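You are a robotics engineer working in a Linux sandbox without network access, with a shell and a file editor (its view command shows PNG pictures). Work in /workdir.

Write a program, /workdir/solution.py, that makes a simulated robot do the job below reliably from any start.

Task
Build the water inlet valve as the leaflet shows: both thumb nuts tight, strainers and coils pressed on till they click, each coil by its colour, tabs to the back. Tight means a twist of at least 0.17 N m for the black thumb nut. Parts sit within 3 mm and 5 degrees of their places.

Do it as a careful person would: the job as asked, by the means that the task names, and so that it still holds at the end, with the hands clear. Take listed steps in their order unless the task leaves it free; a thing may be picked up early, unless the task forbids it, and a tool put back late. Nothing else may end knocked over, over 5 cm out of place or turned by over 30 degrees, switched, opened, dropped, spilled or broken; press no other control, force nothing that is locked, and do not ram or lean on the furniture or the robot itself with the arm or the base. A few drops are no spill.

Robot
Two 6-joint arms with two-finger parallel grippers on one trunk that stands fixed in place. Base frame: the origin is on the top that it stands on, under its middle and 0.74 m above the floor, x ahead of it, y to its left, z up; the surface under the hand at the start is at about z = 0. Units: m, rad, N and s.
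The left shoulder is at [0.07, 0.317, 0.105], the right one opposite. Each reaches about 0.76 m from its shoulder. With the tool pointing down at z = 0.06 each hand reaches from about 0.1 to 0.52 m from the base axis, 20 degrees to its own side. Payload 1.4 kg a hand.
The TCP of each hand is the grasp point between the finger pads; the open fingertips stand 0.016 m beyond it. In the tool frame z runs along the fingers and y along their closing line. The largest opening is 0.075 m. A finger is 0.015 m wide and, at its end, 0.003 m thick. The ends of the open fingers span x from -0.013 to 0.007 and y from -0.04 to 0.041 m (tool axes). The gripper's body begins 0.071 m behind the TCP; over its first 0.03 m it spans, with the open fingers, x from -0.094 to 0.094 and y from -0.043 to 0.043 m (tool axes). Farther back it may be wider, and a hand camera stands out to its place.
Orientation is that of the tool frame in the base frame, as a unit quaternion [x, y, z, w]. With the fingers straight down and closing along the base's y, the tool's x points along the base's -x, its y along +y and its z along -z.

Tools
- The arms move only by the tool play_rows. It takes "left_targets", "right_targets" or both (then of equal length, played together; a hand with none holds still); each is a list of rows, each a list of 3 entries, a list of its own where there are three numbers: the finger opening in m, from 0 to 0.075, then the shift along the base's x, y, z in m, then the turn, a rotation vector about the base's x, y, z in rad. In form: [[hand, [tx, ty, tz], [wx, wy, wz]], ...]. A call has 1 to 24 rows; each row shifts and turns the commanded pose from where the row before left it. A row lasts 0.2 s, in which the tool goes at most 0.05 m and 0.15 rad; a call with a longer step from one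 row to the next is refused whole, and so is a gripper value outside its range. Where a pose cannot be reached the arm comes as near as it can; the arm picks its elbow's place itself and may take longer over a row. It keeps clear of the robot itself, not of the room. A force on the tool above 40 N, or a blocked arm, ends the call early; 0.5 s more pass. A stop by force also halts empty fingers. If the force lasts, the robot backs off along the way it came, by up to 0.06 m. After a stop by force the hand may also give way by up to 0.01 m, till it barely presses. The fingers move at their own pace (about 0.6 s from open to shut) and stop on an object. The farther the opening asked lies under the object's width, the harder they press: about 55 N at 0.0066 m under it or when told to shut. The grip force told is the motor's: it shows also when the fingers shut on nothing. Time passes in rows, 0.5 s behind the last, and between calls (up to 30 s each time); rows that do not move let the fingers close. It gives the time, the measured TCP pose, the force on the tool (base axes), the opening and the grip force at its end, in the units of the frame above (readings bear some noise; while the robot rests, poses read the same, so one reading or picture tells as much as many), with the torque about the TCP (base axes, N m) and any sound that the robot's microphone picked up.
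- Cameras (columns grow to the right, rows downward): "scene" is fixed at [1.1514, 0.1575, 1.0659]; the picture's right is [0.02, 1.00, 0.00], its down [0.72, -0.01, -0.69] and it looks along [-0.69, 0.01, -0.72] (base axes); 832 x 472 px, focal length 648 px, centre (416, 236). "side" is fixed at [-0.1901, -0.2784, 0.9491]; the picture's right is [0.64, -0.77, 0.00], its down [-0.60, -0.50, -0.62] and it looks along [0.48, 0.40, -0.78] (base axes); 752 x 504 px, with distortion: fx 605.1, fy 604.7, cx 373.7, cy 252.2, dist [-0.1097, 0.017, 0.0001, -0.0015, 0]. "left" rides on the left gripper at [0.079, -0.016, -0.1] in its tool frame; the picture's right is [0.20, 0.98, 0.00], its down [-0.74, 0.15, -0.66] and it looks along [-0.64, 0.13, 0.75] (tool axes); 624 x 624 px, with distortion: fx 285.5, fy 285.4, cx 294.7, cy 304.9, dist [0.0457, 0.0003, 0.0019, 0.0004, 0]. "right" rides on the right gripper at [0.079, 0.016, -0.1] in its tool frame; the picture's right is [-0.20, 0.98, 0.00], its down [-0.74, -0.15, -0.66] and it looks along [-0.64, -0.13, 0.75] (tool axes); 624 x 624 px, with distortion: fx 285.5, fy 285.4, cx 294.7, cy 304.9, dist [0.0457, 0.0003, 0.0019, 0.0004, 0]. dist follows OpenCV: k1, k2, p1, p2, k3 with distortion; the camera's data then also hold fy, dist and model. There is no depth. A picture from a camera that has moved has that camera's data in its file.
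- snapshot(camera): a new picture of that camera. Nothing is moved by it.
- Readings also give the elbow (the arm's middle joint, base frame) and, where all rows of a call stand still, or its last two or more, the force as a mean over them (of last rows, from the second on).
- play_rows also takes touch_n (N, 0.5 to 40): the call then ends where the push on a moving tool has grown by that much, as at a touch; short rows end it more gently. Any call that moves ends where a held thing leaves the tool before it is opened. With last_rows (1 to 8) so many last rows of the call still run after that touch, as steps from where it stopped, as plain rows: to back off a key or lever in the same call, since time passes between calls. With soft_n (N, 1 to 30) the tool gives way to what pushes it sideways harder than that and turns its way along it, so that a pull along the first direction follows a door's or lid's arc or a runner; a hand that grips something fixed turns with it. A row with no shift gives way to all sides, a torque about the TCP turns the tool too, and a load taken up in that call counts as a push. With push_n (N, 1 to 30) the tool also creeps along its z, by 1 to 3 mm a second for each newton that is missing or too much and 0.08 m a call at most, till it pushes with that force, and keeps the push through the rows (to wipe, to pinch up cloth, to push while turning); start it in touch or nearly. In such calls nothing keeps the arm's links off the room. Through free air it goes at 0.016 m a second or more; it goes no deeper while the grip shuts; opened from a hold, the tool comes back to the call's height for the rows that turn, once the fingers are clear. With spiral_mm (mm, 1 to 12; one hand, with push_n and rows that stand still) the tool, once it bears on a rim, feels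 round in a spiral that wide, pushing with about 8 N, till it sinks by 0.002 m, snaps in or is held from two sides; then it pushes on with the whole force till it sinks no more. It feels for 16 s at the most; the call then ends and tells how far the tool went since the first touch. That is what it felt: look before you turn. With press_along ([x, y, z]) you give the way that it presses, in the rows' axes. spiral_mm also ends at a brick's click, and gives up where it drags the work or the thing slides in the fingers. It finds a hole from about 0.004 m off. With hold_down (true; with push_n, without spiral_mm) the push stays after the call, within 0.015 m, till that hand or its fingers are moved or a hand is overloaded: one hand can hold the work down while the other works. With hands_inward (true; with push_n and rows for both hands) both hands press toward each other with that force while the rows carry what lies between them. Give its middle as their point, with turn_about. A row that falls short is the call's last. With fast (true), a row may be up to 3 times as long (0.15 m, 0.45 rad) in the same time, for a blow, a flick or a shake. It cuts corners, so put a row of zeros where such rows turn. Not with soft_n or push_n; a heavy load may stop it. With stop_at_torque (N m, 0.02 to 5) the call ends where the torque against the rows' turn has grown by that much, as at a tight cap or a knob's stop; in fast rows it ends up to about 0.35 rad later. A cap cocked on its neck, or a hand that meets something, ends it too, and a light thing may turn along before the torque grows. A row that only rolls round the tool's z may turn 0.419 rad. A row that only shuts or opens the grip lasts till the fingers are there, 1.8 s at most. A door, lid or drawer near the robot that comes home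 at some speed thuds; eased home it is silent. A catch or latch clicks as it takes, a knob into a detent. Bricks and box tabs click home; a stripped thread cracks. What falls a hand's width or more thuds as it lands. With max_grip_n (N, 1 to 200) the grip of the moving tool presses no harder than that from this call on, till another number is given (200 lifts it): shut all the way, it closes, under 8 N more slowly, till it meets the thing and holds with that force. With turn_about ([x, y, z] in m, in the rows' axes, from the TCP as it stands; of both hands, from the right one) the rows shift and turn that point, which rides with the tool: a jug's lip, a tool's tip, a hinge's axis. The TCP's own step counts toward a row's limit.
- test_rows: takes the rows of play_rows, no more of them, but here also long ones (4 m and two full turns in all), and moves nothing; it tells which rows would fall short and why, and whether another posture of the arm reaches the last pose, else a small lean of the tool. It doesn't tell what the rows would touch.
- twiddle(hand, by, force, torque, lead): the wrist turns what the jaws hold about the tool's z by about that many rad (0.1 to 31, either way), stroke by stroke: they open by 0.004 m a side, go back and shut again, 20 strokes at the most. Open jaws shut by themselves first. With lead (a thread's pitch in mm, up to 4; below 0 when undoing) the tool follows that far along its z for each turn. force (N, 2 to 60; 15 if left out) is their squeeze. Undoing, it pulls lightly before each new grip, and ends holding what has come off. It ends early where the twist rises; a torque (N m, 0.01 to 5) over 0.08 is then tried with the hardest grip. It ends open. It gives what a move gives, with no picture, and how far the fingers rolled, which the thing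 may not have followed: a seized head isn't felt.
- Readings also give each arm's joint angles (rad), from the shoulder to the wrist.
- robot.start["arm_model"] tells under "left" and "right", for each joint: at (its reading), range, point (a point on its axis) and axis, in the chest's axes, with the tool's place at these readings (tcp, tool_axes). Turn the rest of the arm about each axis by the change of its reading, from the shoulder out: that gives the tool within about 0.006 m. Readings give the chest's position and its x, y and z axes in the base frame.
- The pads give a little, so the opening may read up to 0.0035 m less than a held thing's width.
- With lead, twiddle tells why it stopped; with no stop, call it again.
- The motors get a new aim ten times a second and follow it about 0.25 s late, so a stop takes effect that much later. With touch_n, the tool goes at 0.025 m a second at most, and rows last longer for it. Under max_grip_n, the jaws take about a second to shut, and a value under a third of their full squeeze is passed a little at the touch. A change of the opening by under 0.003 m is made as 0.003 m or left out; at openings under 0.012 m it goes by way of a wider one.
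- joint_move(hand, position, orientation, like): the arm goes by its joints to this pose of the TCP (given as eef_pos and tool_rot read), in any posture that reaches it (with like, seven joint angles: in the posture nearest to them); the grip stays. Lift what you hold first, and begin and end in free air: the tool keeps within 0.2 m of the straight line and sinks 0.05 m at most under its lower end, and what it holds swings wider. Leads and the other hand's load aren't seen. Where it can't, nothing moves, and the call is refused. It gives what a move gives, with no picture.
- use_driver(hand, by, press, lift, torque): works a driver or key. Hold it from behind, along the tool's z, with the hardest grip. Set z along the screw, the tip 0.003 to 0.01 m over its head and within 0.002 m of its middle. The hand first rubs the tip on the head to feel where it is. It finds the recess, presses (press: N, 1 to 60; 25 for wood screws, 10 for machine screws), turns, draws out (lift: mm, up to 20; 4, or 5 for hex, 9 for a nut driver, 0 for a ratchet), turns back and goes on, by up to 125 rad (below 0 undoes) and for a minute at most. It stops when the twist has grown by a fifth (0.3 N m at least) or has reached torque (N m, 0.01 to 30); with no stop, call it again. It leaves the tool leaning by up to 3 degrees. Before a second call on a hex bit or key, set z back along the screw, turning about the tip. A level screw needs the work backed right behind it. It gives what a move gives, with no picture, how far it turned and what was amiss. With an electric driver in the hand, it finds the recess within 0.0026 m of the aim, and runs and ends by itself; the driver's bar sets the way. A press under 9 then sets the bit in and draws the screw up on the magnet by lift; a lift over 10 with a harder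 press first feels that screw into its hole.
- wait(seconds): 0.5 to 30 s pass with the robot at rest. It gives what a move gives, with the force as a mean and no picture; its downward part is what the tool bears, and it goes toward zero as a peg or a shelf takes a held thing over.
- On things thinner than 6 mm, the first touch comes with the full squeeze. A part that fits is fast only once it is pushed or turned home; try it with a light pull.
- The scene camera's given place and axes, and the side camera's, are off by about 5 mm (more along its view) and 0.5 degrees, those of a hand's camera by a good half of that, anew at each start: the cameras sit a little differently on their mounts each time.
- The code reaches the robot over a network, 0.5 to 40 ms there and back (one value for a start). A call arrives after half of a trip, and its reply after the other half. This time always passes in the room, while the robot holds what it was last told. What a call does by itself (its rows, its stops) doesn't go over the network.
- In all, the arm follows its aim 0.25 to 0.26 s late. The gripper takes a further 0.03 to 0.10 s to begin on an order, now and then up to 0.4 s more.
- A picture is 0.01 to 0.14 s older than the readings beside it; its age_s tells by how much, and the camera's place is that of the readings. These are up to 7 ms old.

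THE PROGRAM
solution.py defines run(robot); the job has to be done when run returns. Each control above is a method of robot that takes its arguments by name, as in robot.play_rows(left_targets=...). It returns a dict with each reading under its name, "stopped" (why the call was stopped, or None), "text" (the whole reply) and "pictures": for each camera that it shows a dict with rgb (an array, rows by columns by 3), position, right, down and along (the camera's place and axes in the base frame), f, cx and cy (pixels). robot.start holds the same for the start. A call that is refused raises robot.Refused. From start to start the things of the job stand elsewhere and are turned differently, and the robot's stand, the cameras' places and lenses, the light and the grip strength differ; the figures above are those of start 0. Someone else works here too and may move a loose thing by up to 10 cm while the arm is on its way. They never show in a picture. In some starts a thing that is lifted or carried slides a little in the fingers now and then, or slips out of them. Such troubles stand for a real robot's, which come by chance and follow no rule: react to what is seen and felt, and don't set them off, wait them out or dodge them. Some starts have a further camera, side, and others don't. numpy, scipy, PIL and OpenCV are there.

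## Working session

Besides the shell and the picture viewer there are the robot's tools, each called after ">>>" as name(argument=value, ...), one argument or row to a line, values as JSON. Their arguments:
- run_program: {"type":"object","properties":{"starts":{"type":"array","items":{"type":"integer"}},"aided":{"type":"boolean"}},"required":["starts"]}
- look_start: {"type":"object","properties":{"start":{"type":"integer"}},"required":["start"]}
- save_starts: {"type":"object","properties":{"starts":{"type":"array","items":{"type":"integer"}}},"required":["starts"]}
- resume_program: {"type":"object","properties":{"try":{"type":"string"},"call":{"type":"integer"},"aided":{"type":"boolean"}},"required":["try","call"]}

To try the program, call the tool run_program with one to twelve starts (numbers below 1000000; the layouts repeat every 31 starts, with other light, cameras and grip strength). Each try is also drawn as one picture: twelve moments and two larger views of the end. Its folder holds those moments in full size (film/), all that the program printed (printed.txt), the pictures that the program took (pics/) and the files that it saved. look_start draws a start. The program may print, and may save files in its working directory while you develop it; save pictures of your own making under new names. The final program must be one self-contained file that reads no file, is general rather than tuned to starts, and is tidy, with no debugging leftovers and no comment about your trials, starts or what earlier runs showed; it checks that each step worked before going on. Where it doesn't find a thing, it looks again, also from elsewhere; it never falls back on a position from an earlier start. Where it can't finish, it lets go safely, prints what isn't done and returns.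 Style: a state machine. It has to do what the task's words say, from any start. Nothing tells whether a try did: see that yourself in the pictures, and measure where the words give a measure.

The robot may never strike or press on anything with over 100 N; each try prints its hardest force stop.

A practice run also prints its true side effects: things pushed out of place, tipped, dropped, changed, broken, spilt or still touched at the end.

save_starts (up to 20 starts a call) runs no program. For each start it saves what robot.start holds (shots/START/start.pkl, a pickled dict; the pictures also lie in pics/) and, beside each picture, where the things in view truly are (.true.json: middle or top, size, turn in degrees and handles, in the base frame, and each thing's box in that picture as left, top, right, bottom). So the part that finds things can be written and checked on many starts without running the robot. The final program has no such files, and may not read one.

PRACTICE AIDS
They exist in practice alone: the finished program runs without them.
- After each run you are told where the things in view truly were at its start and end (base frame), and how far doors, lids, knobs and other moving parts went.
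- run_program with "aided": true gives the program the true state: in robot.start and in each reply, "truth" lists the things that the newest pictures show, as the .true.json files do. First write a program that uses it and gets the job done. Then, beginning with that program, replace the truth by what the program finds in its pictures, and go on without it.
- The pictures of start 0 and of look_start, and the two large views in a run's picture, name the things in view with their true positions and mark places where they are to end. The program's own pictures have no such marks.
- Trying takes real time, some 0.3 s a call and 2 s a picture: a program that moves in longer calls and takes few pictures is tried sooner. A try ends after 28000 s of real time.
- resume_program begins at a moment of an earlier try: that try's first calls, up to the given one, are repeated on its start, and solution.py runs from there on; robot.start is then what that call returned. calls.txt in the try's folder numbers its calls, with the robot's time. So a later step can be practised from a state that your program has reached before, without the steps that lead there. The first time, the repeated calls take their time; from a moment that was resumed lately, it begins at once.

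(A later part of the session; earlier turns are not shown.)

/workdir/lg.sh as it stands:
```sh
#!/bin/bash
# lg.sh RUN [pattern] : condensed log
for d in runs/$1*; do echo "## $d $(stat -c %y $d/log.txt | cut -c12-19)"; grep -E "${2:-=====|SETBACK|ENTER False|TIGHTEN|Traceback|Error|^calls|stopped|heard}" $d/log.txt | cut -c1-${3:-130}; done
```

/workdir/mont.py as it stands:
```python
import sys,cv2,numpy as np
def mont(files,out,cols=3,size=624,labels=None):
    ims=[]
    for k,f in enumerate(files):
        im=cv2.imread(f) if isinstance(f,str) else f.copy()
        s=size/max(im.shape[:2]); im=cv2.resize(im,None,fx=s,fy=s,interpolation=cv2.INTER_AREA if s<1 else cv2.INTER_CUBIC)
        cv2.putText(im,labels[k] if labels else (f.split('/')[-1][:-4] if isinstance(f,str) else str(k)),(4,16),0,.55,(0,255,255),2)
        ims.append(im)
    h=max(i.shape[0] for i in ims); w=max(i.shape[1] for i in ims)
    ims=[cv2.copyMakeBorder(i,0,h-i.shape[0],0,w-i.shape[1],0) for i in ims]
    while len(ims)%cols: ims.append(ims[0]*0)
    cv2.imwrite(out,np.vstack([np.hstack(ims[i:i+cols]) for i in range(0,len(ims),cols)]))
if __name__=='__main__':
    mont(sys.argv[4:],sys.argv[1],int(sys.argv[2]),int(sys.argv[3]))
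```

```bash
cd /workdir; cat src/f_bench.py
```

```text
# ------------------------------------------------------------------ what is known about the bench

@dataclass(eq=False)
class Part:
    """A loose part where it was last seen."""
    kind: Kind
    pose: np.ndarray
    spurned: list = field(default_factory=list)  # grasps that did not work on it
    doubted: bool = False                        # it may be gone from there

    @property
    def position(self):
        return self.pose[:3, 3]

    @property
    def upright(self):
        """The pose that it would have if it were righted about where it is gripped."""
        grip = UP * (self.kind.tips + 4 * MM)
        return standing(apply(self.pose, grip) - grip, yaw_of(self.pose))

    def covers(self, point):
        """Whether it leaves no room for another part to stand there."""
        return self.kind.shape.distance(apply(inv(self.pose), [point]))[0] < 10 * MM


@dataclass(eq=False)
class Seat:
    """A place on the valve for one part."""
    kind: Kind
    position: np.ndarray
    done: bool = False

    def pose(self, turn=0.0, height=None):
        """The part's pose in the valve's frame: home, or with its foot at that height."""
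        return standing([*self.position[:2], self.position[2] if height is None else height], turn)

    def holds(self, T):
        """Whether a part with that pose in the valve's frame is home."""
        error = difference(self.pose(), T)
        return np.linalg.norm(error[:3]) < 2.6 * MM and np.linalg.norm(error[3:]) < 4.2 * DEG

    def __str__(self):
        return f"{self.kind.name} at {self.position[0] / MM:+.0f} mm"


class Bench:
    """The arms, the valve and the loose parts, and the looking that keeps them up to date."""

    TRAVEL = 0.135  # height of the TCP at which an empty hand clears everything

    def __init__(self, robot):
        self.robot = robot
        self.arms = [Arm(robot, side) for side in ("left", "right")]
        self.builder = self.helper = self.active = None
        self.chance = np.random.default_rng(0)
        self.valve, self.valve_lost = None, False
        self.parts, self.trays, self.blocked = [], [], []
        self.seats = [Seat(kind, np.array([x * MM, y * MM, kind.seated])) for kind, x, y in LEAFLET]

    def assembly(self, pending=False, exact=False):
        return assembled(sum(seat.done for seat in self.seats), pending, exact)

    def clearance(self, points, but=None):
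        """The least distance from the points to the valve, the trays' rims and the loose parts."""
        middle = points.mean(0)
        reach = np.linalg.norm(points - middle, axis=1).max() + 0.05
        things = [(self.assembly(), self.valve, 0.13)] + [(TRAY, T, 0.19) for T in self.trays]
        things += [(p.kind.shape, p.pose, p.kind.span + 0.03) for p in self.parts if p is not but]
        return min([shape.distance(apply(inv(T), points)).min() for shape, T, size in things
                    if apart(T[:3, 3], middle) < reach + size], default=1.0)

    @property
    def far(self):
        """Where the trays end; just behind that the leaflet leans back."""
        return max([T[0, 3] + 0.13 for T in self.trays], default=TABLE[1, 0])

    def ground(self):
        """Spots where a part may be put down: on the trays and round them, well within the table's edges."""
        sides = [T[1, 3] for T in self.trays + [self.valve]]
        return np.mgrid[0.09:self.far - 0.04:0.02, min(sides) - 0.22:max(sides) + 0.23:0.02, 0:1].reshape(3, -1).T

    def on_tray(self, point, margin=0.0):
        return any(np.abs(apply(inv(T), point)[:2]).max() < 0.13 + margin for T in self.trays)

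    def on_rim(self, point):
        return self.on_tray(point, 0.02) and not self.on_tray(point, -0.02)

    def over_valve(self, point, margin=0.0):
        return bool((np.abs(apply(inv(self.valve), point)[:2]) < np.array([0.11, 0.054]) + margin).all())

    def in_context(self, shape, T):
        """A part's shape at the pose T; on the valve, that is in the way of the view."""
        return Screened(shape, self.assembly(), shifted(self.valve, -T[:3, 3])) if self.over_valve(T[:3, 3]) else shape

    def grounded(self, view, T):
        """A pose on the table, or the one on the valve's base that the view shows in the same place."""
        raised = view.at_height(view.project(T[:3, 3]), 11 * MM)
        return pose(T[:3, :3], raised) if self.over_valve(raised) else T

    def has_room(self, kind, T):
        """Whether the core of a part with that pose would be clear of the valve."""
        corners = kind.shape.hulls()[0]
        core = (2 * corners + corners.mean(0)) / 3
        return self.assembly().distance(apply(inv(self.valve) @ T, core)).min() > 0

    def lacks(self, kind, parts):
        """Whether more parts of that kind are needed than are among these."""
        needed = sum(seat.kind.name == kind.name and not seat.done for seat in self.seats)
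        return sum(part.kind.name == kind.name for part in parts) < needed

    def note(self, found, older):
        """Lists the parts just found, and then older ones as long as any are lacking."""
        self.parts = list(found)
        for old in older:
            twins = [part for part in found if apart(part.position, old.position) < 0.02]
            if twins:
                twins[0].spurned = old.spurned
            elif not old.doubted and self.lacks(old.kind, self.parts):
                self.parts.append(old)

    # Moving about.

    def park(self, arm):
        azimuth = np.sign(arm.base[1]) * 0.6
        position = arm.base + 0.27 * np.array([np.cos(azimuth), np.sin(azimuth), 0]) + UP * 0.15
        arm.anchor()
        arm.follow(arm.route(arm.q, arm.reaching(pose(pointing_down(azimuth, 0.1), position)), self.TRAVEL))
        self.active = None

    def make_room(self, arm):
        """Only one arm at a time is away from its parking place."""
        if self.active not in (None, arm):
            self.park(self.active)

    def travel(self, arm, goal, height=TRAVEL):
        """Goes up, across and down, and comes to rest for a picture."""
        self.make_room(arm)
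        self.active = arm
        arm.anchor()
        if not arm.follow(arm.route(arm.q, goal, height), still=3):
            raise Setback(f"the {arm.side} arm was stopped on its way")

    # Pictures.

    def picture(self, arm):
        view = View(self.robot.snapshot(camera=arm.side)["pictures"][arm.side])
        view.arm, view.joints, view.tool = arm, arm.link, arm.pose()
        view.camera = view.tool @ arm.mount
        view.hide(gripper_hulls(arm.gap), view.tool)
        return view

    def viewpoints(self, arm, spots):
        """A few arm postures, others each time, from which the camera shows all the spots."""
        probe = View(self.robot.start["pictures"][arm.side])
        probe.camera = arm.mount
        probe.hide(gripper_hulls(OPEN), np.eye(4))
        around = spots + 0.022 * np.array([[1, 0, 0], [-1, 0, 0], [0, 1, 0], [0, -1, 0]])[:, None]
        options = []
        for (radius, height, lean), turn in product(((0.19, 0.15, -0.1), (0.25, 0.18, 0.02), (0.33, 0.18, 0.2)),
                                                    (-1.3, -0.65, 0, 0.65, 1.3)):
            ahead = arm.reaching(pose(pointing_down(turn, lean), arm.base + [radius, 0, height]))
            for azimuth in np.arange(-1.6, 1.6, 0.16) + self.chance.uniform(0, 0.16):
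                q = ahead + np.eye(6)[0] * azimuth * np.sign(arm.chain.axes[0, 2])
                tool = arm.pose(q)
                if apart(tool[:3, 3], (0, 0)) > 0.19 and arm.chain.margin(q) > 0.04:
                    probe.camera = tool @ arm.mount
                    rays = spots - probe.camera[:3, 3]
                    steep = np.hypot(rays[:, 0], rays[:, 1]) < -1.15 * rays[:, 2]
                    options.append((azimuth, q, steep & probe.sees(probe.project(around)).all(0)))
        chosen, unseen = [], np.ones(len(spots), bool)
        while options:
            azimuth, q, shown = options.pop(np.argmax([(shown & unseen).sum() for _, _, shown in options]))
            if (shown & unseen).sum() <= len(spots) / 500:
                break
            if arm.allows(arm.route(arm.q, q, self.TRAVEL), OPEN):
                chosen.append((azimuth, q))
                unseen &= ~shown
        return [q for _, q in sorted(chosen, key=lambda entry: entry[0] * -np.sign(arm.base[1]))]

    def survey(self, around=None, radius=0.14):
        """Pictures of all that the arms can reach, or of the ground near one point."""
        spots = np.mgrid[0:0.461:0.02, -0.75:0.751:0.02, 0.015:1].reshape(3, -1).T
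        if around is not None:
            spots = spots[np.linalg.norm(spots[:, :2] - around[:2], axis=1) < radius]
        distances = np.array([np.linalg.norm(spots - arm.base, axis=1) for arm in self.arms])
        views = []
        for arm, distance in zip(self.arms, distances):
            own = spots[(distance == distances.min(0)) & (distance > 0.075) & (distance < 0.47)]
            if len(own):
                self.make_room(arm)
                arm.opening = OPEN
                for q in self.viewpoints(arm, own):
                    self.travel(arm, q)
                    views.append(self.picture(arm))
        return views

    def calibrate_mount(self, arm, picture):
        """Finds from the fingers' outline how the camera truly sits on the gripper."""
        view, shape = View(picture), finger_shape(arm.gap)
        tool = arm.read_pose
        _, pixels, normals = shape.outline(view, tool)
        shift = best_shift(view, pixels, normals, 14)[0] / view.focal * 0.13
        mount = inv(tool) @ view.camera
        found = fit(view, shape, tool, [0.004] * 3 + [2 * MM] * 3, mount[:3, 3], (5, 4, 3, 2, 2, 1.5, 1, 1),
                    np.r_[0, 0, 0, mount[:3, :2] @ shift])
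        arm.mount = arm.fingers_mount = inv(found.pose) @ view.camera if found.quality > 0.5 else mount
        return found.quality > 0.5

    def lock_valve(self, view, guess, pending=False):
        """The valve's pose as this view shows it, or None.  If it isn't near the guess, the camera
        may point some degrees aside, so the outline is sought all round."""
        shape, eye = self.assembly(pending), view.camera[:3, 3]
        doubt = np.array([1 * DEG] * 3 + [4 * MM] * 3)
        found = fit(view, shape, guess, doubt, widths=(7, 5, 4, 3, 2, 1.5, 1, 1))
        options = []
        for turn, farther in product((-8, -4, 0, 4, 8), (-0.06, 0, 0.06)) if found.quality < 0.62 else ():
            start = shifted(stepped(guess, [0, 0, turn * DEG, 0, 0, 0]), (guess[:3, 3] - eye) * farther)
            _, pixels, normals = shape.outline(view, start)
            if len(pixels) > 60:
                shift, score = best_shift(view, pixels, normals, 60)
                swing = rot(np.cross(view.ray(pixels.mean(0)), view.ray(pixels.mean(0) + shift)))
                options.append((score, pose(swing, eye - swing @ eye) @ start))
        for _, start in sorted(options, key=lambda option: -option[0])[:5]:
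            other = fit(view, shape, start, 4 * doubt, widths=(5, 4, 4, 3, 3, 2, 2, 1.5, 1, 1))
            if other.quality > found.quality + 0.02 and other.count > 60:
                found = other
            if found.quality > 0.7:
                break
        expected = np.linalg.norm(difference(found.pose, guess) * np.repeat([1, 0.15], 3)) < 8 * MM
        if found.quality < (0.4 if expected else 0.47) or found.count < 60:
            return None
        return fit(view, self.assembly(pending, exact=True), found.pose, doubt, widths=(1.5, 1, 1)).pose

    def find_valve(self, views, pending=False):
        """Where the valve stands, as far as a camera that may point a little aside can tell; or None."""
        shape, yaws = self.assembly(pending), np.arange(72) * 5 * DEG
        candidates = [(score, guess, top.view) for top in overheads(views)
                      for score, guess in seek([top], shape, yaws, 4 * MM, count=2)]
        for _, guess, view in sorted(candidates, key=lambda candidate: -candidate[0])[:4]:
            if self.lock_valve(view, guess, pending) is not None:
                return guess
        return None

    def follow_valve(self, view, pending=False):
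        """The valve's pose as this view shows it; it is also noted as where the valve now stands."""
        valve = self.lock_valve(view, self.valve, pending)
        self.valve_lost = valve is None
        if self.valve_lost:
            raise Setback("the valve is not where it was")
        self.valve = standing([*valve[:2, 3], 0], yaw_of(valve))
        return valve

    def refind_valve(self):
        """Looks for the valve round its last place; the fingers keep what they hold."""
        spots = self.valve[:3, 3] + np.mgrid[-0.1:0.101:0.02, -0.12:0.121:0.02, 0.03:1].reshape(3, -1).T
        for q in self.viewpoints(self.builder, spots[spots[:, 0] < TABLE[1, 0]]):
            self.travel(self.builder, q, 0.15)
            view = self.picture(self.builder)
            guess = self.find_valve([view])
            if guess is not None:
                self.valve = guess
                self.follow_valve(view)
                return
        raise Setback("the valve is not to be seen")

    def in_seat(self, seat, view):
        """The pose, in the valve's frame, of the part that this view shows in or on the seat; or None."""
        kind, valve, fits = seat.kind, self.follow_valve(view, pending=True), []
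        tilts = [np.zeros(2)] + [lean * DEG * np.array([np.cos(way), np.sin(way)])
                                 for lean in {PLATE: (), DIAPHRAGM: (10, 22)}.get(kind, (8,)) for way in ALL_ROUND[::4]]
        for height, tilt in product(np.arange(kind.seated, kind.mouths[0] + 3 * MM, 3 * MM), tilts):
            place = seat.pose(0, height)
            shape = kind.shape.joined(self.assembly(), -place[:3, 3], edges=False)
            guess = valve @ stepped(place, [*tilt, 0, 0, 0, 0])
            doubt = [1.5 * DEG + np.hypot(*tilt) / 4] * 2 + [1e-4 if kind.grips is None else 5 * DEG, MM, MM, 2 * MM]
            fits.append(fit(view, shape, guess, doubt, widths=(3, 2, 2, 1.5, 1, 1)))
        home, best = fits[0], best_of(fits)
        clear = home.quality > max(0.45, best.quality - 0.12)
        if seat.holds(inv(valve) @ home.pose) and (clear or home.quality > 0.5 and recognise(view, kind, home.pose)):
            return inv(valve) @ home.pose
        T = inv(valve) @ best.pose
        likely = kind in COILS and best.quality > 0.65 or recognise(view, kind, best.pose) is kind
        return T if likely and best.quality > 0.5 and T[2, 3] > kind.seated - 2 * MM else None

    def valve_viewpoints(self, arm, target):
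        """Arm postures, well apart from each other, from which the camera shows the target."""
        toward = arm.azimuth(target)
        probe = View(self.robot.start["pictures"][arm.side])
        found = []
        for radius in (0.21, 0.27, 0.33, 0.39):
            for aside in (-0.7, -0.35, 0, 0.35, 0.7):
                for turn in (-1.4, -0.9, -0.45, 0, 0.45, 0.9, 1.4):
                    for height, lean in ((0.125, 0.0), (0.17, 0.2), (0.15, 0.4), (0.2, 0.55)):
                        azimuth = toward + aside
                        position = arm.base + [radius * np.cos(azimuth), radius * np.sin(azimuth), height]
                        tool = pose(pointing_down(azimuth + turn, lean), position)
                        probe.camera = tool @ arm.mount
                        column, row = probe.project(target)
                        if 0.17 < position[0] < 0.37 and 140 < column < 460 and 100 < row < 270:
                            q = arm.joints_for(tool)
                            if q is not None and arm.chain.margin(q) > 0.05:
                                found.append((apart(probe.camera[:3, 3], target) + 0.1 * lean, q))
        chosen = [q for _, q in sorted(found, key=lambda entry: entry[0])[:1]]
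        while found and len(chosen) < 8:
            novelty = lambda q: np.linalg.norm((q - chosen) * [2, 2, 1, 1, 1, 0.7], axis=1).min()
            chosen.append(max(found, key=lambda entry: novelty(entry[1]) - entry[0])[1])
        return chosen

    def survey_valve(self):
        """Pictures of the valve from a few sides, others each time."""
        views = []
        for q in self.chance.permutation(self.valve_viewpoints(self.builder, self.valve[:3, 3] + UP * 0.03))[:3]:
            self.travel(self.builder, q)
            views.append(self.picture(self.builder))
        return views

    def calibrate_joints(self, arm, guess):
        """Finds the joints' offsets from views of the valve, which lies flat and still; gives its pose."""
        sightings = []
        for count, q in enumerate(self.valve_viewpoints(arm, guess[:3, 3] + UP * 0.03)):
            self.travel(arm, q)
            view = self.picture(arm)
            seen = self.lock_valve(view, guess)
            if seen is None:
                if count > 1 and not sightings:
                    break
                continue
            sightings.append((arm.link + arm.FLEX * arm.chain.gravity(arm.link), inv(view.camera) @ seen))
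            guess, misfit = self.solve_offsets(arm, sightings, seen)
            if misfit > 5:
                sightings = sightings[-1:]
                guess, _ = self.solve_offsets(arm, sightings, seen)
            if len(sightings) == 5:
                break
        if len(sightings) < 2:
            raise Setback(f"the {arm.side} camera does not find the valve")
        if self.valve is not None:
            arm.stand = self.valve @ inv(guess) @ arm.stand
        return guess

    @staticmethod
    def solve_offsets(arm, sightings, guess):
        """Sets the arm's offsets and the camera's turn about the fingers; gives the valve's pose
        and the worst misfit in pixels."""
        marks = np.array([(x, y, z) for x in (-90, 90) for y, z in ((-50, 10), (15, 45), (50, 10))]) * MM

        def pixels(valve):
            p = apply(valve, marks)
            return 285 * p[:, :2] / p[:, 2:]

        def mount(x):
            return pose(rot(x[10:]), -UP * 10 * MM) @ shifted(arm.fingers_mount, UP * 10 * MM)

        def misfits(x):
            valve = standing(x[6:9], x[9])
            return np.array([pixels(inv(arm.chain.pose(q + x[:6]) @ mount(x)) @ valve) - pixels(seen)
                             for q, seen in sightings])

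        prior = np.r_[1e3, [25] * 5, 0, 0, 700, 0, [170] * 3]
        x = least_squares(lambda x: np.r_[0.6 * misfits(x).ravel(), prior * x],
                          np.r_[arm.offset, guess[:2, 3], 0, yaw_of(guess), 0, 0, 0], max_nfev=10).x
        arm.offset, arm.stand, arm.mount = x[:6], pose(None, -UP * x[8]), mount(x)
        return standing([x[6], x[7], 0], x[9]), np.abs(misfits(x)).max()
```

```bash
cd /workdir; ls runs/042_start415 | head; cat show.py; python show.py 042_start415 97,103,141 1 0,0,624,624; ./lg.sh 042_start407 "===== clamp|SETBACK|DRAGG|fit.*plate|settle False" 170 | tail -50
```

```text
calls.txt
film
film.png
log.txt
pics
printed.txt
rec00.pkl
rec01.pkl
rec02.pkl
solution.py
"""show.py RUN n[,n..] [scale] [x0,y0,x1,y1] : hand pictures with fits"""
import sys,pickle,glob,cv2,numpy as np
from mont import mont
def load(run):
    d=sorted(glob.glob(f'/workdir/runs/{run}*'))[0]; REC=[]; FITS=[]
    for name in sorted(glob.glob(d+'/rec*.pkl')):
      f=open(name,'rb')
      try:
        while 1: REC.append(pickle.load(f))
      except (EOFError,pickle.UnpicklingError): pass
    if len(REC)==1: REC,FITS=REC[0]
    elif REC[-1][0]=='fits': FITS=REC.pop()[2]
    snaps=[r for r in REC if r[0]=='snapshot']; return REC,FITS,snaps
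if __name__=='__main__':
    REC,FITS,snaps=load(sys.argv[1]); s=float(sys.argv[3]) if len(sys.argv)>3 else 1
    box=[int(v) for v in sys.argv[4].split(',')] if len(sys.argv)>4 and sys.argv[4]!='-' else None
    ims=[]
    for n in map(int,sys.argv[2].split(',')):
        p=list(snaps[n-1][2]['pictures'].values())[0]; im=cv2.imdecode(p['rgb'],1)[:,:,::-1]
        x0,y0,x1,y1=box or (0,0,im.shape[1],im.shape[0])
        im=cv2.resize(np.ascontiguousarray(im[y0:y1,x0:x1]),None,fx=s,fy=s,interpolation=cv2.INTER_CUBIC if s>=1 else cv2.INTER_AREA)
        if len(sys.argv)<=5:
          for k,name,px,q in FITS:
            if k==n:
                for u in px: cv2.circle(im,tuple(np.rint((u-[x0,y0]+.5)*s-.5).astype(int).tolist()),1 if s>2 else 0,(0,255,0) if name=='valve' else (0,0,255),-1)
        cv2.putText(im,str(n),(4,16),0,.6,(0,255,255),2); ims.append(im)
    c=max(1,min(len(ims),int(1700//ims[0].shape[1]))); H=max(i.shape[0] for i in ims); W=max(i.shape[1] for i in ims)
    out=np.zeros((H*((len(ims)+c-1)//c),W*c,3),np.uint8)
    for i,im in enumerate(ims): out[i//c*H:i//c*H+im.shape[0],i%c*W:i%c*W+im.shape[1]]=im
    cv2.imwrite('/workdir/v/s.png',out)
## runs/042_start407 01:36:27
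SETBACK in check: the diaphragm at -46 mm is not home [call 155 pic 34] 
SETBACK in check: the diaphragm at +46 mm is not home [call 249 pic 51] 
===== clamp plate at +0 mm call 397 t 543.5 wall 651 right part [ 354.63 -101.16   11.63] heading 0 lean 0 cost 0.14 place (array([150., -24.]), 90)
   fit#78 clamp plate q=0.94 n=190 at [ 351.93 -103.05   12.21] tilt 0.3 moved [0.46 0.13 0.57] [-1.14  0.39 -0.58]
   fit#79 clamp plate q=0.92 n=190 at [ 350.42 -101.29   11.99] tilt 0.7 moved [ 0.21  0.14 -0.22] [0.13 0.4  0.37]
===== clamp plate at +0 mm call 425 t 584.5 wall 711 left part [148.72 -22.19   3.33] heading 180 lean 0 cost 0.03 place None
   fit#82 clamp plate q=0.80 n=192 at [161.77 -21.34   1.11] tilt 0.4 moved [ 0.67 -1.08 -2.21] [-0.18  0.37  3.78]
   fit#83 clamp plate q=0.85 n=190 at [159.91 -22.41   0.7 ] tilt 0.5 moved [ 0.1  -0.   -0.42] [-0.23 -0.14 -0.38]
   settle False calls=10 from [  1.24  -0.61 -14.62] [ 0.37 -0.27 -0.32] to [  0.51  -1.46 -13.34] [0.65 0.92 0.05]
   settle False calls=10 from [  0.51  -1.46 -13.34] [0.65 0.92 0.05] to [ -0.79  -1.62 -13.21] [0.39 1.73 0.14]
SETBACK in take: the fingers did not get round the clamp plate [call 452 pic 83] 
===== clamp plate at +0 mm call 476 t 658.5 wall 846 left part [164.59 -21.85  -0.59] heading 180 lean 0 cost 7.89 place None
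   fit#87 clamp plate q=0.87 n=190 at [161.76 -21.58   1.22] tilt 0.7 moved [-0.05  0.89  1.81] [-0.75 -0.11 -0.66]
   fit#88 clamp plate q=0.88 n=190 at [161.74 -22.04   0.79] tilt 0.7 moved [-0.03 -0.46 -0.43] [-0.12 -0.15  0.01]
   settle False calls=10 from [ -0.91  -1.89 -14.42] [ 0.22  0.03 -0.42] to [  0.54  -2.   -13.45] [ 0.63  0.68 -0.09]
   settle False calls=10 from [  0.54  -2.   -13.45] [ 0.63  0.68 -0.09] to [ -0.62  -2.18 -13.68] [0.29 0.85 0.05]
SETBACK in take: the fingers did not get round the clamp plate [call 503 pic 88] 
===== clamp plate at +0 mm call 529 t 735.0 wall 983 left part [165.3  -21.5   -0.28] heading 180 lean 0 cost 13.97 place None
   fit#92 clamp plate q=0.89 n=190 at [160.96 -21.78   1.05] tilt 0.7 moved [0.1  0.65 1.33] [-0.78 -0.21 -0.59]
   fit#93 clamp plate q=0.85 n=190 at [162.18 -21.66   0.5 ] tilt 0.8 moved [ 0.17 -0.08 -0.54] [-0.3  -0.09  0.28]
   settle False calls=10 from [  0.15  -1.19 -13.9 ] [-0.05  0.71  0.41] to [  1.14  -0.73 -13.7 ] [0.38 0.95 0.28]
   settle False calls=10 from [  1.14  -0.73 -13.7 ] [0.38 0.95 0.28] to [  0.82  -0.63 -13.4 ] [0.53 1.2  0.21]
SETBACK in take: the fingers did not get round the clamp plate [call 556 pic 93] 
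===== clamp plate at +0 mm call 580 t 809.4 wall 1109 left part [168.86 -22.08  -1.57] heading 180 lean 0.3 cost 0.05 place None
   fit#97 clamp plate q=0.91 n=137 at [161.64 -22.68   1.37] tilt 0.6 moved [-1.99  1.97  2.93] [-1.08  0.37 -3.85]
   fit#98 clamp plate q=0.82 n=135 at [161.54 -22.81   1.42] tilt 0.6 moved [-0.1  -0.13  0.05] [-0.01  0.1  -0.22]
 DRAGGED [161.54 -22.81   1.42] to [134.2  -22.07  38.05]
===== clamp plate at +0 mm call 625 t 872.1 wall 1176 left part [141.14 -25.54   2.81] heading 180 lean 0 cost 0.04 place None
   fit#101 clamp plate q=0.83 n=196 at [141.81 -25.89   1.41] tilt 0.4 moved [ 0.1  -0.44 -1.4 ] [-0.31  0.03  0.12]
   fit#102 clamp plate q=0.82 n=190 at [139.7  -26.67   1.69] tilt 0.6 moved [0.33 0.23 0.28] [-0.09  0.33 -0.29]
   settle False calls=10 from [-1.18 -0.71 -5.05] [ 0.18 -0.19 -0.28] to [ 0.13  1.35 -0.78] [ 0.38 -0.74 -0.32]
   settle False calls=10 from [ 0.3  -3.72  4.01] [-0.51 -0.88 -0.2 ] to [ 3.41 -2.25  3.63] [ 0.15 -1.71 -0.24]
   settle False calls=10 from [-2.77 -0.57 -6.61] [ 0.26  0.01 -0.22] to [ 0.28 -0.99  4.1 ] [ 0.04 -0.91 -0.23]
```

View /workdir/v/s.png

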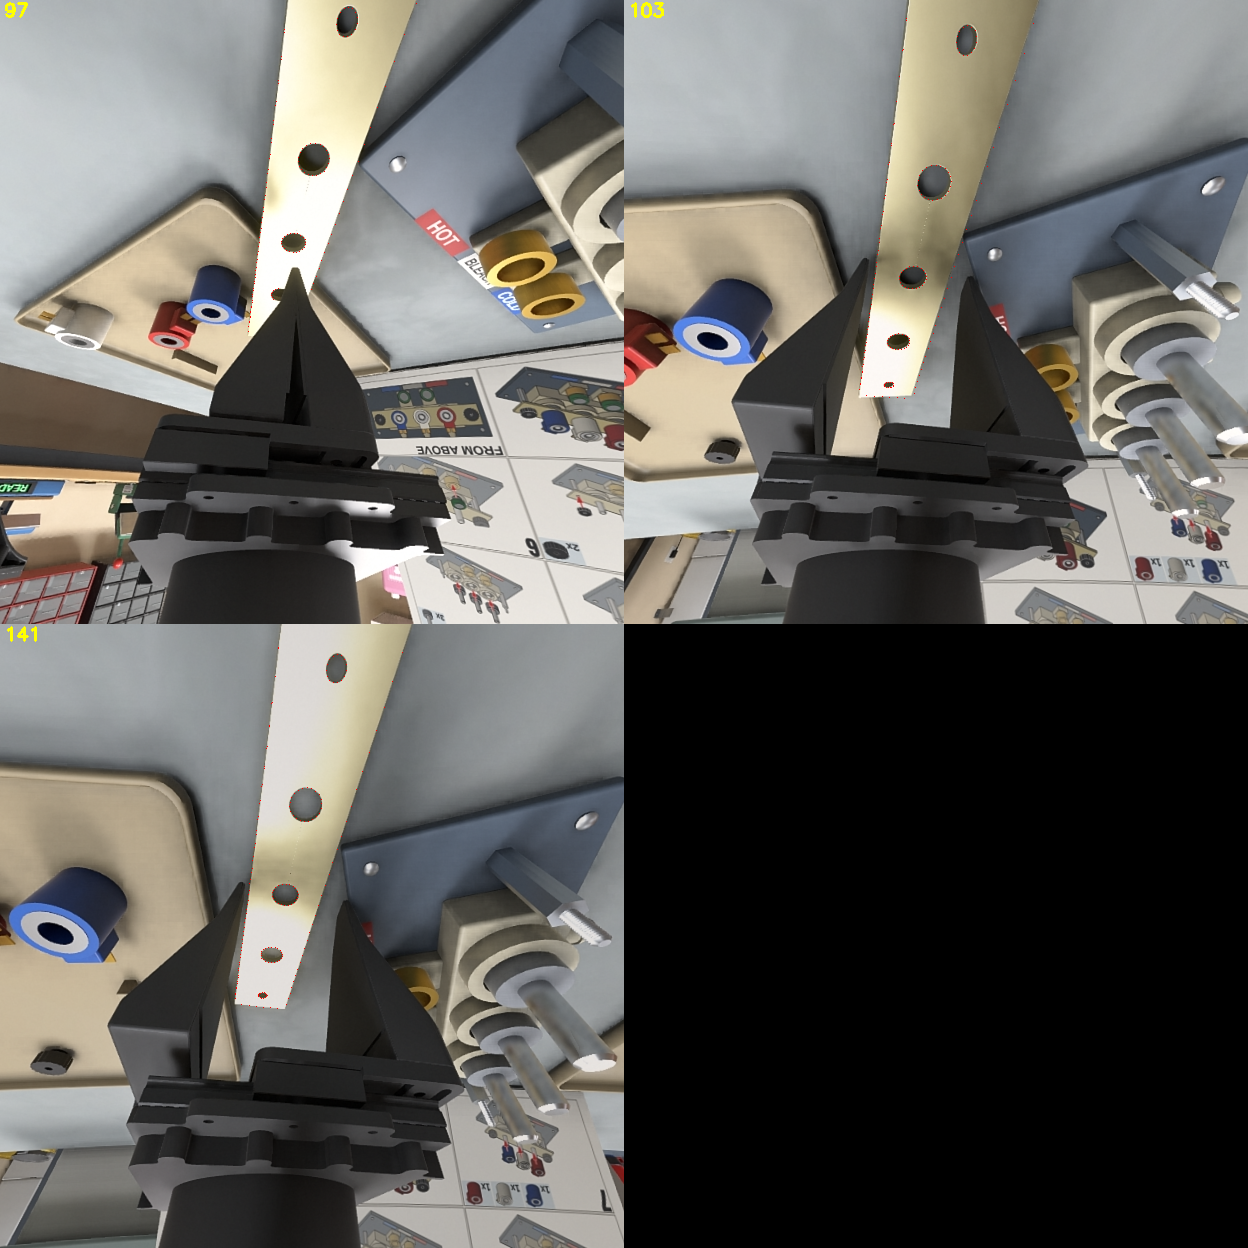

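```bash
cd /workdir; python show.py 042_start407 81,82,83,102 1 0,0,624,624; ./lg.sh 042_start407 "TRAYS|SURVEYED" 250 | head -20;  ./lg.sh 042_start415 "TRAYS|SURVEYED" 250 | head
```

```text
## runs/042_start407 01:36:27
SURVEYED 17 17
TRAYS [([332.0, -104.0], 0), ([324.0, 464.0], 0)]
SURVEYED 86 3
SURVEYED 91 3
SURVEYED 96 3
SURVEYED 100 2
## runs/042_start415 01:17:31
SURVEYED 19 19
TRAYS [([312.0, 456.0], 88), ([310.0, -100.0], 0)]
SURVEYED 93 3
SURVEYED 101 3
SURVEYED 108 3
SURVEYED 118 3
SURVEYED 128 3
SURVEYED 136 3
SURVEYED 146 3
```

View /workdir/v/s.png

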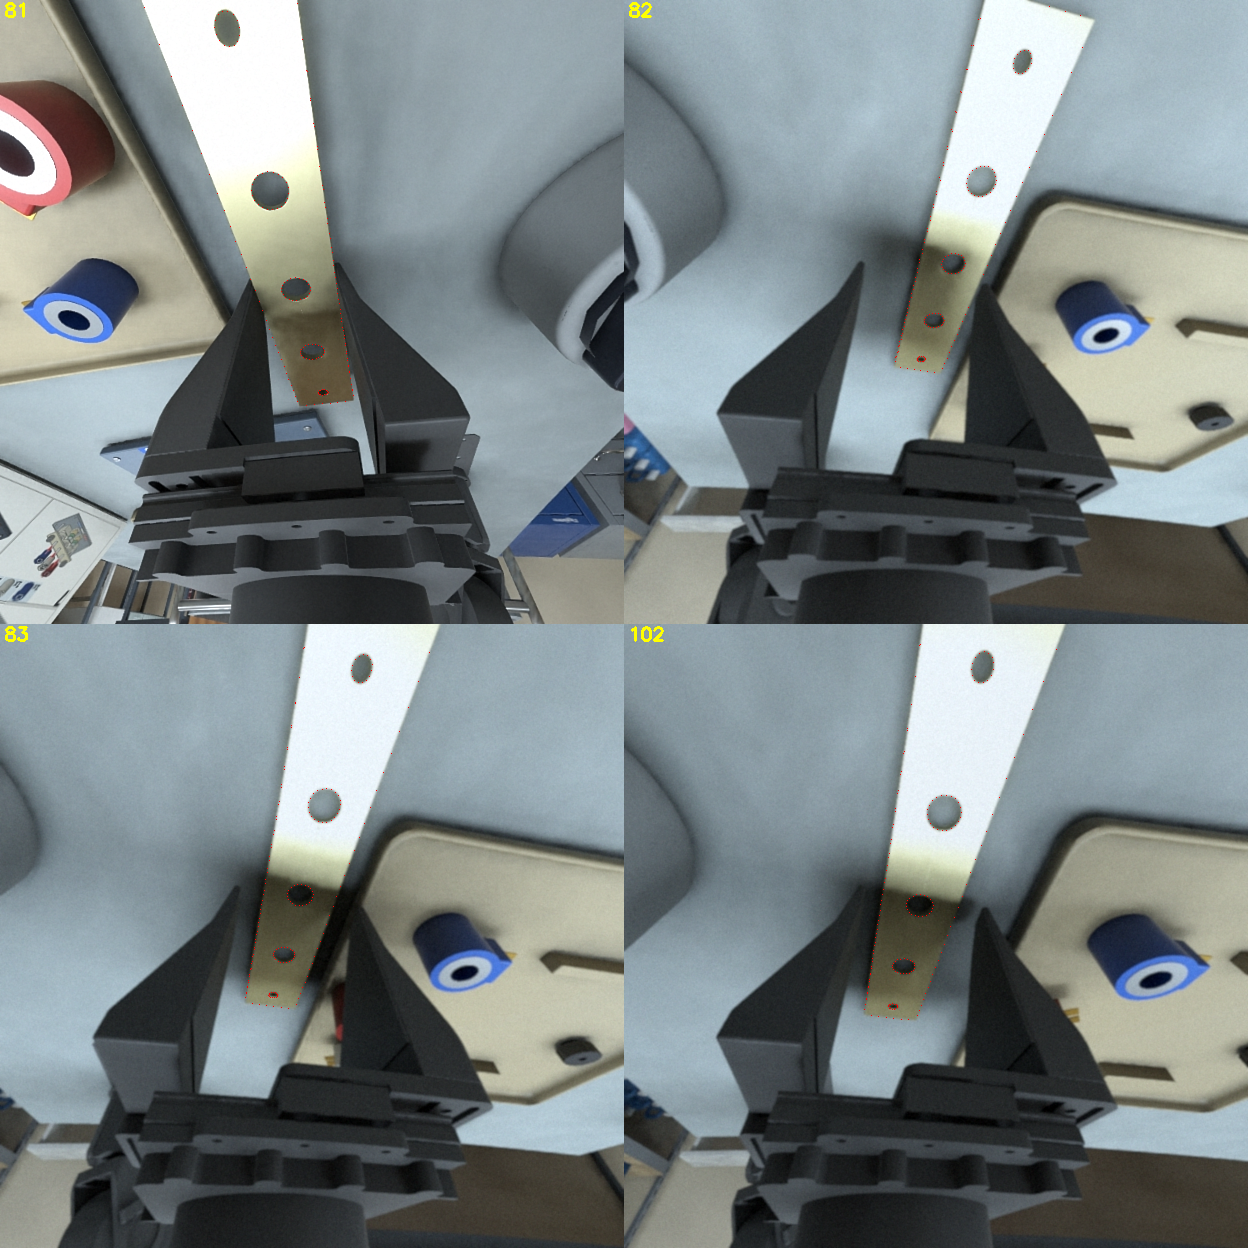

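```bash
cd /workdir; cat src/e_search.py; cat rp.py
```

```text
# ------------------------------------------------------------------------------ finding things

TABLE = np.array([[-0.02, -0.76], [0.465, 0.76]])  # where things may stand; the leaflet is beyond it


class Overhead:
    """A view's edges, redrawn as from straight above with a pixel to the millimetre."""

    LEVEL, HALF = 15 * MM, 300

    def __init__(self, view):
        self.view, self.eye = view, view.camera[:3, 3]
        grid = np.mgrid[-self.HALF:self.HALF, -self.HALF:self.HALF, 0:1][..., 0].transpose(1, 2, 0) * MM
        points = grid + [*self.eye[:2], self.LEVEL]
        pixels = view.project(points)
        seen = view.sees(pixels) & ((points - self.eye) @ view.camera[:3, 2] > 0.05)
        seen = cv2.erode(seen.astype(np.float32), np.ones((3, 3)))
        maps = [edges * seen for edges in edge_maps(view.sample(pixels), 0.9)] + [seen]
        self.maps = [np.rint(255 * image).astype(np.uint8) for image in maps]

    def layer(self, height, corner, size, cell):
        """The edge maps, and last what is seen at all, on a level grid at that height."""
        gain = (self.eye[2] - self.LEVEL) / (self.eye[2] - height) / MM
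        row, column = (corner - self.eye[:2]) * gain + self.HALF
        warp = np.array([[cell * gain, 0, column], [0, cell * gain, row]])
        spread = np.ones((2 * int(cell / MM / 1.5) + 1,) * 2)
        return np.array([cv2.warpAffine(cv2.dilate(image, spread), warp, (int(size[1]), int(size[0])),
                                        flags=cv2.INTER_LINEAR | cv2.WARP_INVERSE_MAP)
                         for image in self.maps], np.float32) / 255


def seek(overheads, shape, yaws, cell, floor=0.0, least=0.0, count=12):
    """Where the edges that a shape shows from above lie best on those seen: (score, pose), the best first."""
    shown = ~shape.hides(shape.points, UP)
    points, tangents = shape.points[shown], shape.tangents[shown]
    eyes = np.array([overhead.eye[:2] for overhead in overheads])
    corner = np.maximum(eyes.min(0) - 0.27, TABLE[0])
    rows, columns = size = ((np.minimum(eyes.max(0) + 0.27, TABLE[1]) - corner) / cell).astype(int)
    pad = int(np.linalg.norm(points[:, :2], axis=1).max() / cell) + 2
    heights = np.round(points[:, 2] / cell) * cell
    layers = {}
    for height in set(heights):
        total = sum(overhead.layer(height + floor, corner - pad * cell, size + 2 * pad, cell) for overhead in overheads)
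        layers[height] = total[:8] / np.maximum(total[8], 1)
    best, best_yaw = np.zeros((2, rows, columns), np.float32)
    for yaw in yaws:
        vote, turn = np.zeros_like(best), rot(UP * yaw).T
        steps = np.rint((points @ turn)[:, :2] / cell).astype(int) + pad
        for (i, j), k, height in zip(steps, direction_bins((tangents @ turn)[:, :2] * [1, -1]), heights):
            vote += layers[height][k, i:i + rows, j:j + columns]
        best_yaw[vote > best] = yaw
        best = np.maximum(best, vote)
    best, found = best / len(points), []
    while len(found) < count and best.max() > least:
        i, j = np.unravel_index(best.argmax(), best.shape)
        found.append((best[i, j], standing([*(corner + cell * np.array([i, j])), floor], float(best_yaw[i, j]))))
        cv2.circle(best, (int(j), int(i)), max(pad, int(0.02 / cell)), 0, -1)
    return found


def overheads(views):
    return [Overhead(view) for view in views]


def find_trays(views, bench):
    floor = np.mgrid[-0.12:0.121:0.02, -0.12:0.121:0.02, 0:1].reshape(3, -1).T
    found = seek(overheads(views), TRAY, np.arange(60) * 1.5 * DEG, 2 * MM, least=0.15, count=6)
    return [T for _, T in found if not any(bench.over_valve(point) for point in apply(T, floor))][:2]


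def ring_colour(view, shape, T, *rings):
    """The colour of level circles on a shape, each given by its height and radius in millimetres."""
    points = np.array([(radius * np.cos(angle), radius * np.sin(angle), height)
                       for height, radius in rings for angle in ALL_ROUND]) * MM
    pixels = view.project(apply(T, points))
    shown = view.sees(pixels) & ~shape.hides(points, apply(inv(T), view.camera[:3, 3]))
    return np.median(view.sample(pixels[None])[0][shown], 0) / view.tint + 1 if shown.any() else np.full(3, np.nan)


def is_green(rgb):
    return rgb[1] > 1.09 * max(rgb[0], rgb[2])


def is_grey(rgb):
    return np.ptp(rgb) < 0.31 * rgb.max() and not is_green(rgb)


def coil_of(rgb, ground):
    red, _, blue = rgb
    return RED if red > 1.38 * blue else BLUE if blue > 1.42 * red else WHITE if rgb.mean() > ground else None


def recognise(view, kind, T):
    """Which kind of part the colours tell of, where the outline of that kind was found; or None."""
    colour = lambda height, radius, x=0: ring_colour(view, kind.shape, T @ pose(None, [x * MM, 0, 0]), (height, radius))
    if kind.fallen:
        right = has_its_colour(view, kind, T)
    elif kind is DIAPHRAGM:
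        right = colour(13.5, 2.5).min() > 1.9 * colour(3.1, 11).max()
    elif kind is TUBE:
        right = is_grey(colour(13.9, 11)) and colour(13.9, 11).mean() > 0.7 * colour(0, 23).mean()
    elif kind is NUT:
        right = is_grey(colour(13, 10.3)) and colour(13, 7.5).mean() < 0.92 * colour(0, 23).mean()
    elif kind is STRAINER:
        right = is_green(colour(17.5, 10.8))
    elif kind is PLATE:
        right = sum(colour(4, 2, x).mean() < 0.85 * colour(4, 11, x).mean() for x in BOWLS) >= 2
    else:
        right = colour(29, 2.5).mean() < 0.65 * colour(29, 9).mean()
        kind = coil_of(colour(28.7, 14), colour(0, 26).mean())
    return kind if right else None


def has_its_colour(view, kind, T):
    """Whether the widest drum of a fallen part has the colour of its kind."""
    z0, z1, radius = widest_drum(kind.shape.shape) / MM
    rgb = ring_colour(view, kind.shape.shape, T @ kind.shape.lie,
                      (z0, radius - 1.7), ((z0 + z1) / 2, radius), (z1, radius - 1.7))
    ground = ring_colour(view, kind.shape, T, (0, 26)).mean()
    if kind.name == STRAINER.name:
        return is_green(rgb)
    if kind.name in (DIAPHRAGM.name, NUT.name):
        return is_grey(rgb) and rgb.mean() < 0.75 * ground
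    if kind.name in (TUBE.name, WHITE.name):
        return is_grey(rgb) and rgb.mean() > 0.45 * ground
    return not is_grey(rgb) and rgb.argmax() == (0 if kind.name == RED.name else 2) and rgb[1] < 0.8 * rgb.max()


def refine(view, kind, guess, turns=(0,)):
    """The fit of a loose part's outline close to the guess."""
    guess = snap(view, kind.shape, [stepped(guess, [0, 0, turn, 0, 0, 0]) for turn in turns], 8 if kind is PLATE else 3)
    doubt = [0.7 * DEG, 0.7 * DEG, 1e-4 if kind.grips is None else 10 * DEG, 3 * MM, 3 * MM, 2 * MM]
    return fit(view, kind.shape, guess, doubt, widths=(3, 2, 1.5, 1, 1) if kind is PLATE else (2, 1.5, 1, 1))


def slant(view, point):
    return apart(view.camera[:3, 3], point) / view.camera[2, 3]


def identify(view, kind, guess):
    """A part of that shape near the guess: (how well it is seen, its kind, its pose), or None."""
    found = refine(view, kind, guess, (0,) if kind.grips is None or kind is PLATE else ALL_ROUND)
    kind = recognise(view, kind, found.pose) if found.quality > 0.55 else None
    if kind is None:
        return None
    corners = apply(found.pose, np.vstack(kind.shape.hulls()))
    around = np.vstack([corners, 2 * found.pose[:3, 3] * [1, 1, 0] + corners * [-1, -1, 1]])
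    unseen = 1 - view.sees(view.project(around)).mean()
    return found.quality - 0.8 * unseen - 0.1 * slant(view, found.pose[:3, 3]), kind, found.pose


def find_parts(views, bench, lost=None):
    """The upright loose parts that the views show; only those of the name lost may be on the valve."""
    tops = overheads(views)
    plates = [(PLATE, guess) for floor in ((2, 16, 35, 51, 83) if lost == PLATE.name else (2, 16))
              for _, guess in seek(tops, PLATE.shape, np.arange(90) * 2 * DEG, 2 * MM, floor * MM, 0.22, 3)]
    sightings = []
    for top in tops:
        guesses = [(kind, bench.grounded(top.view, guess)) for kind in (DIAPHRAGM, TUBE, NUT, STRAINER, RED)
                   for _, guess in seek([top], kind.shape, [0], MM, 3 * MM, 0.16)]
        sightings += [identify(top.view, kind, T) for kind, T in guesses + plates if bench.has_room(kind, T)]
    parts = []
    for merit, kind, T in sorted(filter(None, sightings), key=lambda sighting: -sighting[0]):
        if (merit > 0.45 and bench.lacks(kind, parts) and not any(part.covers(T[:3, 3]) for part in parts)
                and (kind.name == lost or not bench.over_valve(T[:3, 3], 5 * MM))):
            parts.append(Part(kind, T))
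    return parts


def lumps(view, bench):
    """Spots on the table or the valve's base where the view shows edges of all directions close together."""
    maps = [cv2.GaussianBlur(edges[80:-80, 80:-80], (0, 0), 11) for edges in padded_edge_maps(view)]
    lumpiness, spots = np.prod(maps, 0) ** (1 / 8), []
    while len(spots) < 22 and lumpiness.max() > 0.012:
        pixel = cv2.minMaxLoc(lumpiness)[3]
        cv2.circle(lumpiness, pixel, 26, 0, -1)
        place = bench.grounded(view, standing(view.at_height(pixel, 15 * MM) - UP * 12 * MM))
        spot = place[:3, 3]
        on_table = spot[0] < bench.far and np.linalg.norm(bench.ground() - spot, axis=1).min() < 0.11
        if (on_table and slant(view, spot) < 1.4 and bench.has_room(NUT, place)
                and all(apart(spot, foot) > 0.075 for foot in [(0, 0)] + [arm.base for arm in bench.arms])):
            spots.append(spot)
    return spots


def fallen_sightings(view, bench, name):
    for spot, kind in product(lumps(view, bench), [kind for kind in FALLEN if kind.name == name]):
        guesses = [standing(spot, yaw) for yaw in ((0,) if kind.grips is None else ALL_ROUND)]
        guess = snap(view, kind.shape, guesses, 20)
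        if bench.has_room(kind, guess):
            yield identify(view, kind, guess)


def support(views, part):
    """How many more of a part's outline points than by chance lie on edges, in all the views."""
    kind = copy(part.kind)
    kind.shape = Tipped(kind.shape, np.eye(4))
    fits = [refine(view, kind, part.pose) for view in views if slant(view, part.position) < 1.4]
    return sum(found.count * max(0.0, found.quality - 0.45) for found in fits)


def with_fallen(parts, views, bench, name):
    """The parts, and those of that name which have fallen over; one may have passed for upright."""
    sightings = [sighting for view in views for sighting in fallen_sightings(view, bench, name) if sighting]
    fallen = [Part(kind, T) for merit, kind, T in sightings if merit > 0.2]
    supports = {part: support(views, part) for part in parts + fallen}
    for part in sorted(fallen, key=supports.get, reverse=True):
        others = [other for other in parts if not other.covers(part.position)]
        rivals = [supports[other] for other in parts if other not in others]
        if supports[part] > 1.1 * max(rivals + [11]) and bench.lacks(part.kind, others):
            parts = others + [part]
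    return parts
"""replay(RUN, SRC, call): the Job as it stood just before that call's state began"""
import sys,glob,pickle,cv2
from show import load
def replay(RUN,src,upto):
    G={}
    exec(''.join(open(f).read() for f in sorted(glob.glob(src+'/*.py'))),sys.modules['__main__'].__dict__); G=sys.modules['__main__'].__dict__
    REC,FITS,S=load(RUN)
    class Play:
        class Refused(Exception): pass
        def __init__(s): s.start=REC[0][2]; s.n=0
        def __getattr__(s,name):
            def call(**k):
                s.n+=1; n,kk,r=REC[s.n]
                if n!=name:
                    if name=='joint_move': s.n-=1; raise s.Refused()
                    raise SystemExit(f'DIVERGED {s.n} {n} {name}')
                if n=='snapshot': r={**r,'pictures':{a:{**b,'rgb':cv2.imdecode(b['rgb'],1)} for a,b in r['pictures'].items()}}
                return r
            return call
    R=Play(); J=G['Job'](R); s=J.wake
    while R.n<upto:
        try: s=s()
        except G['Setback']: J.setbacks+=1; s=J.recover
    return J,s,R,REC
```

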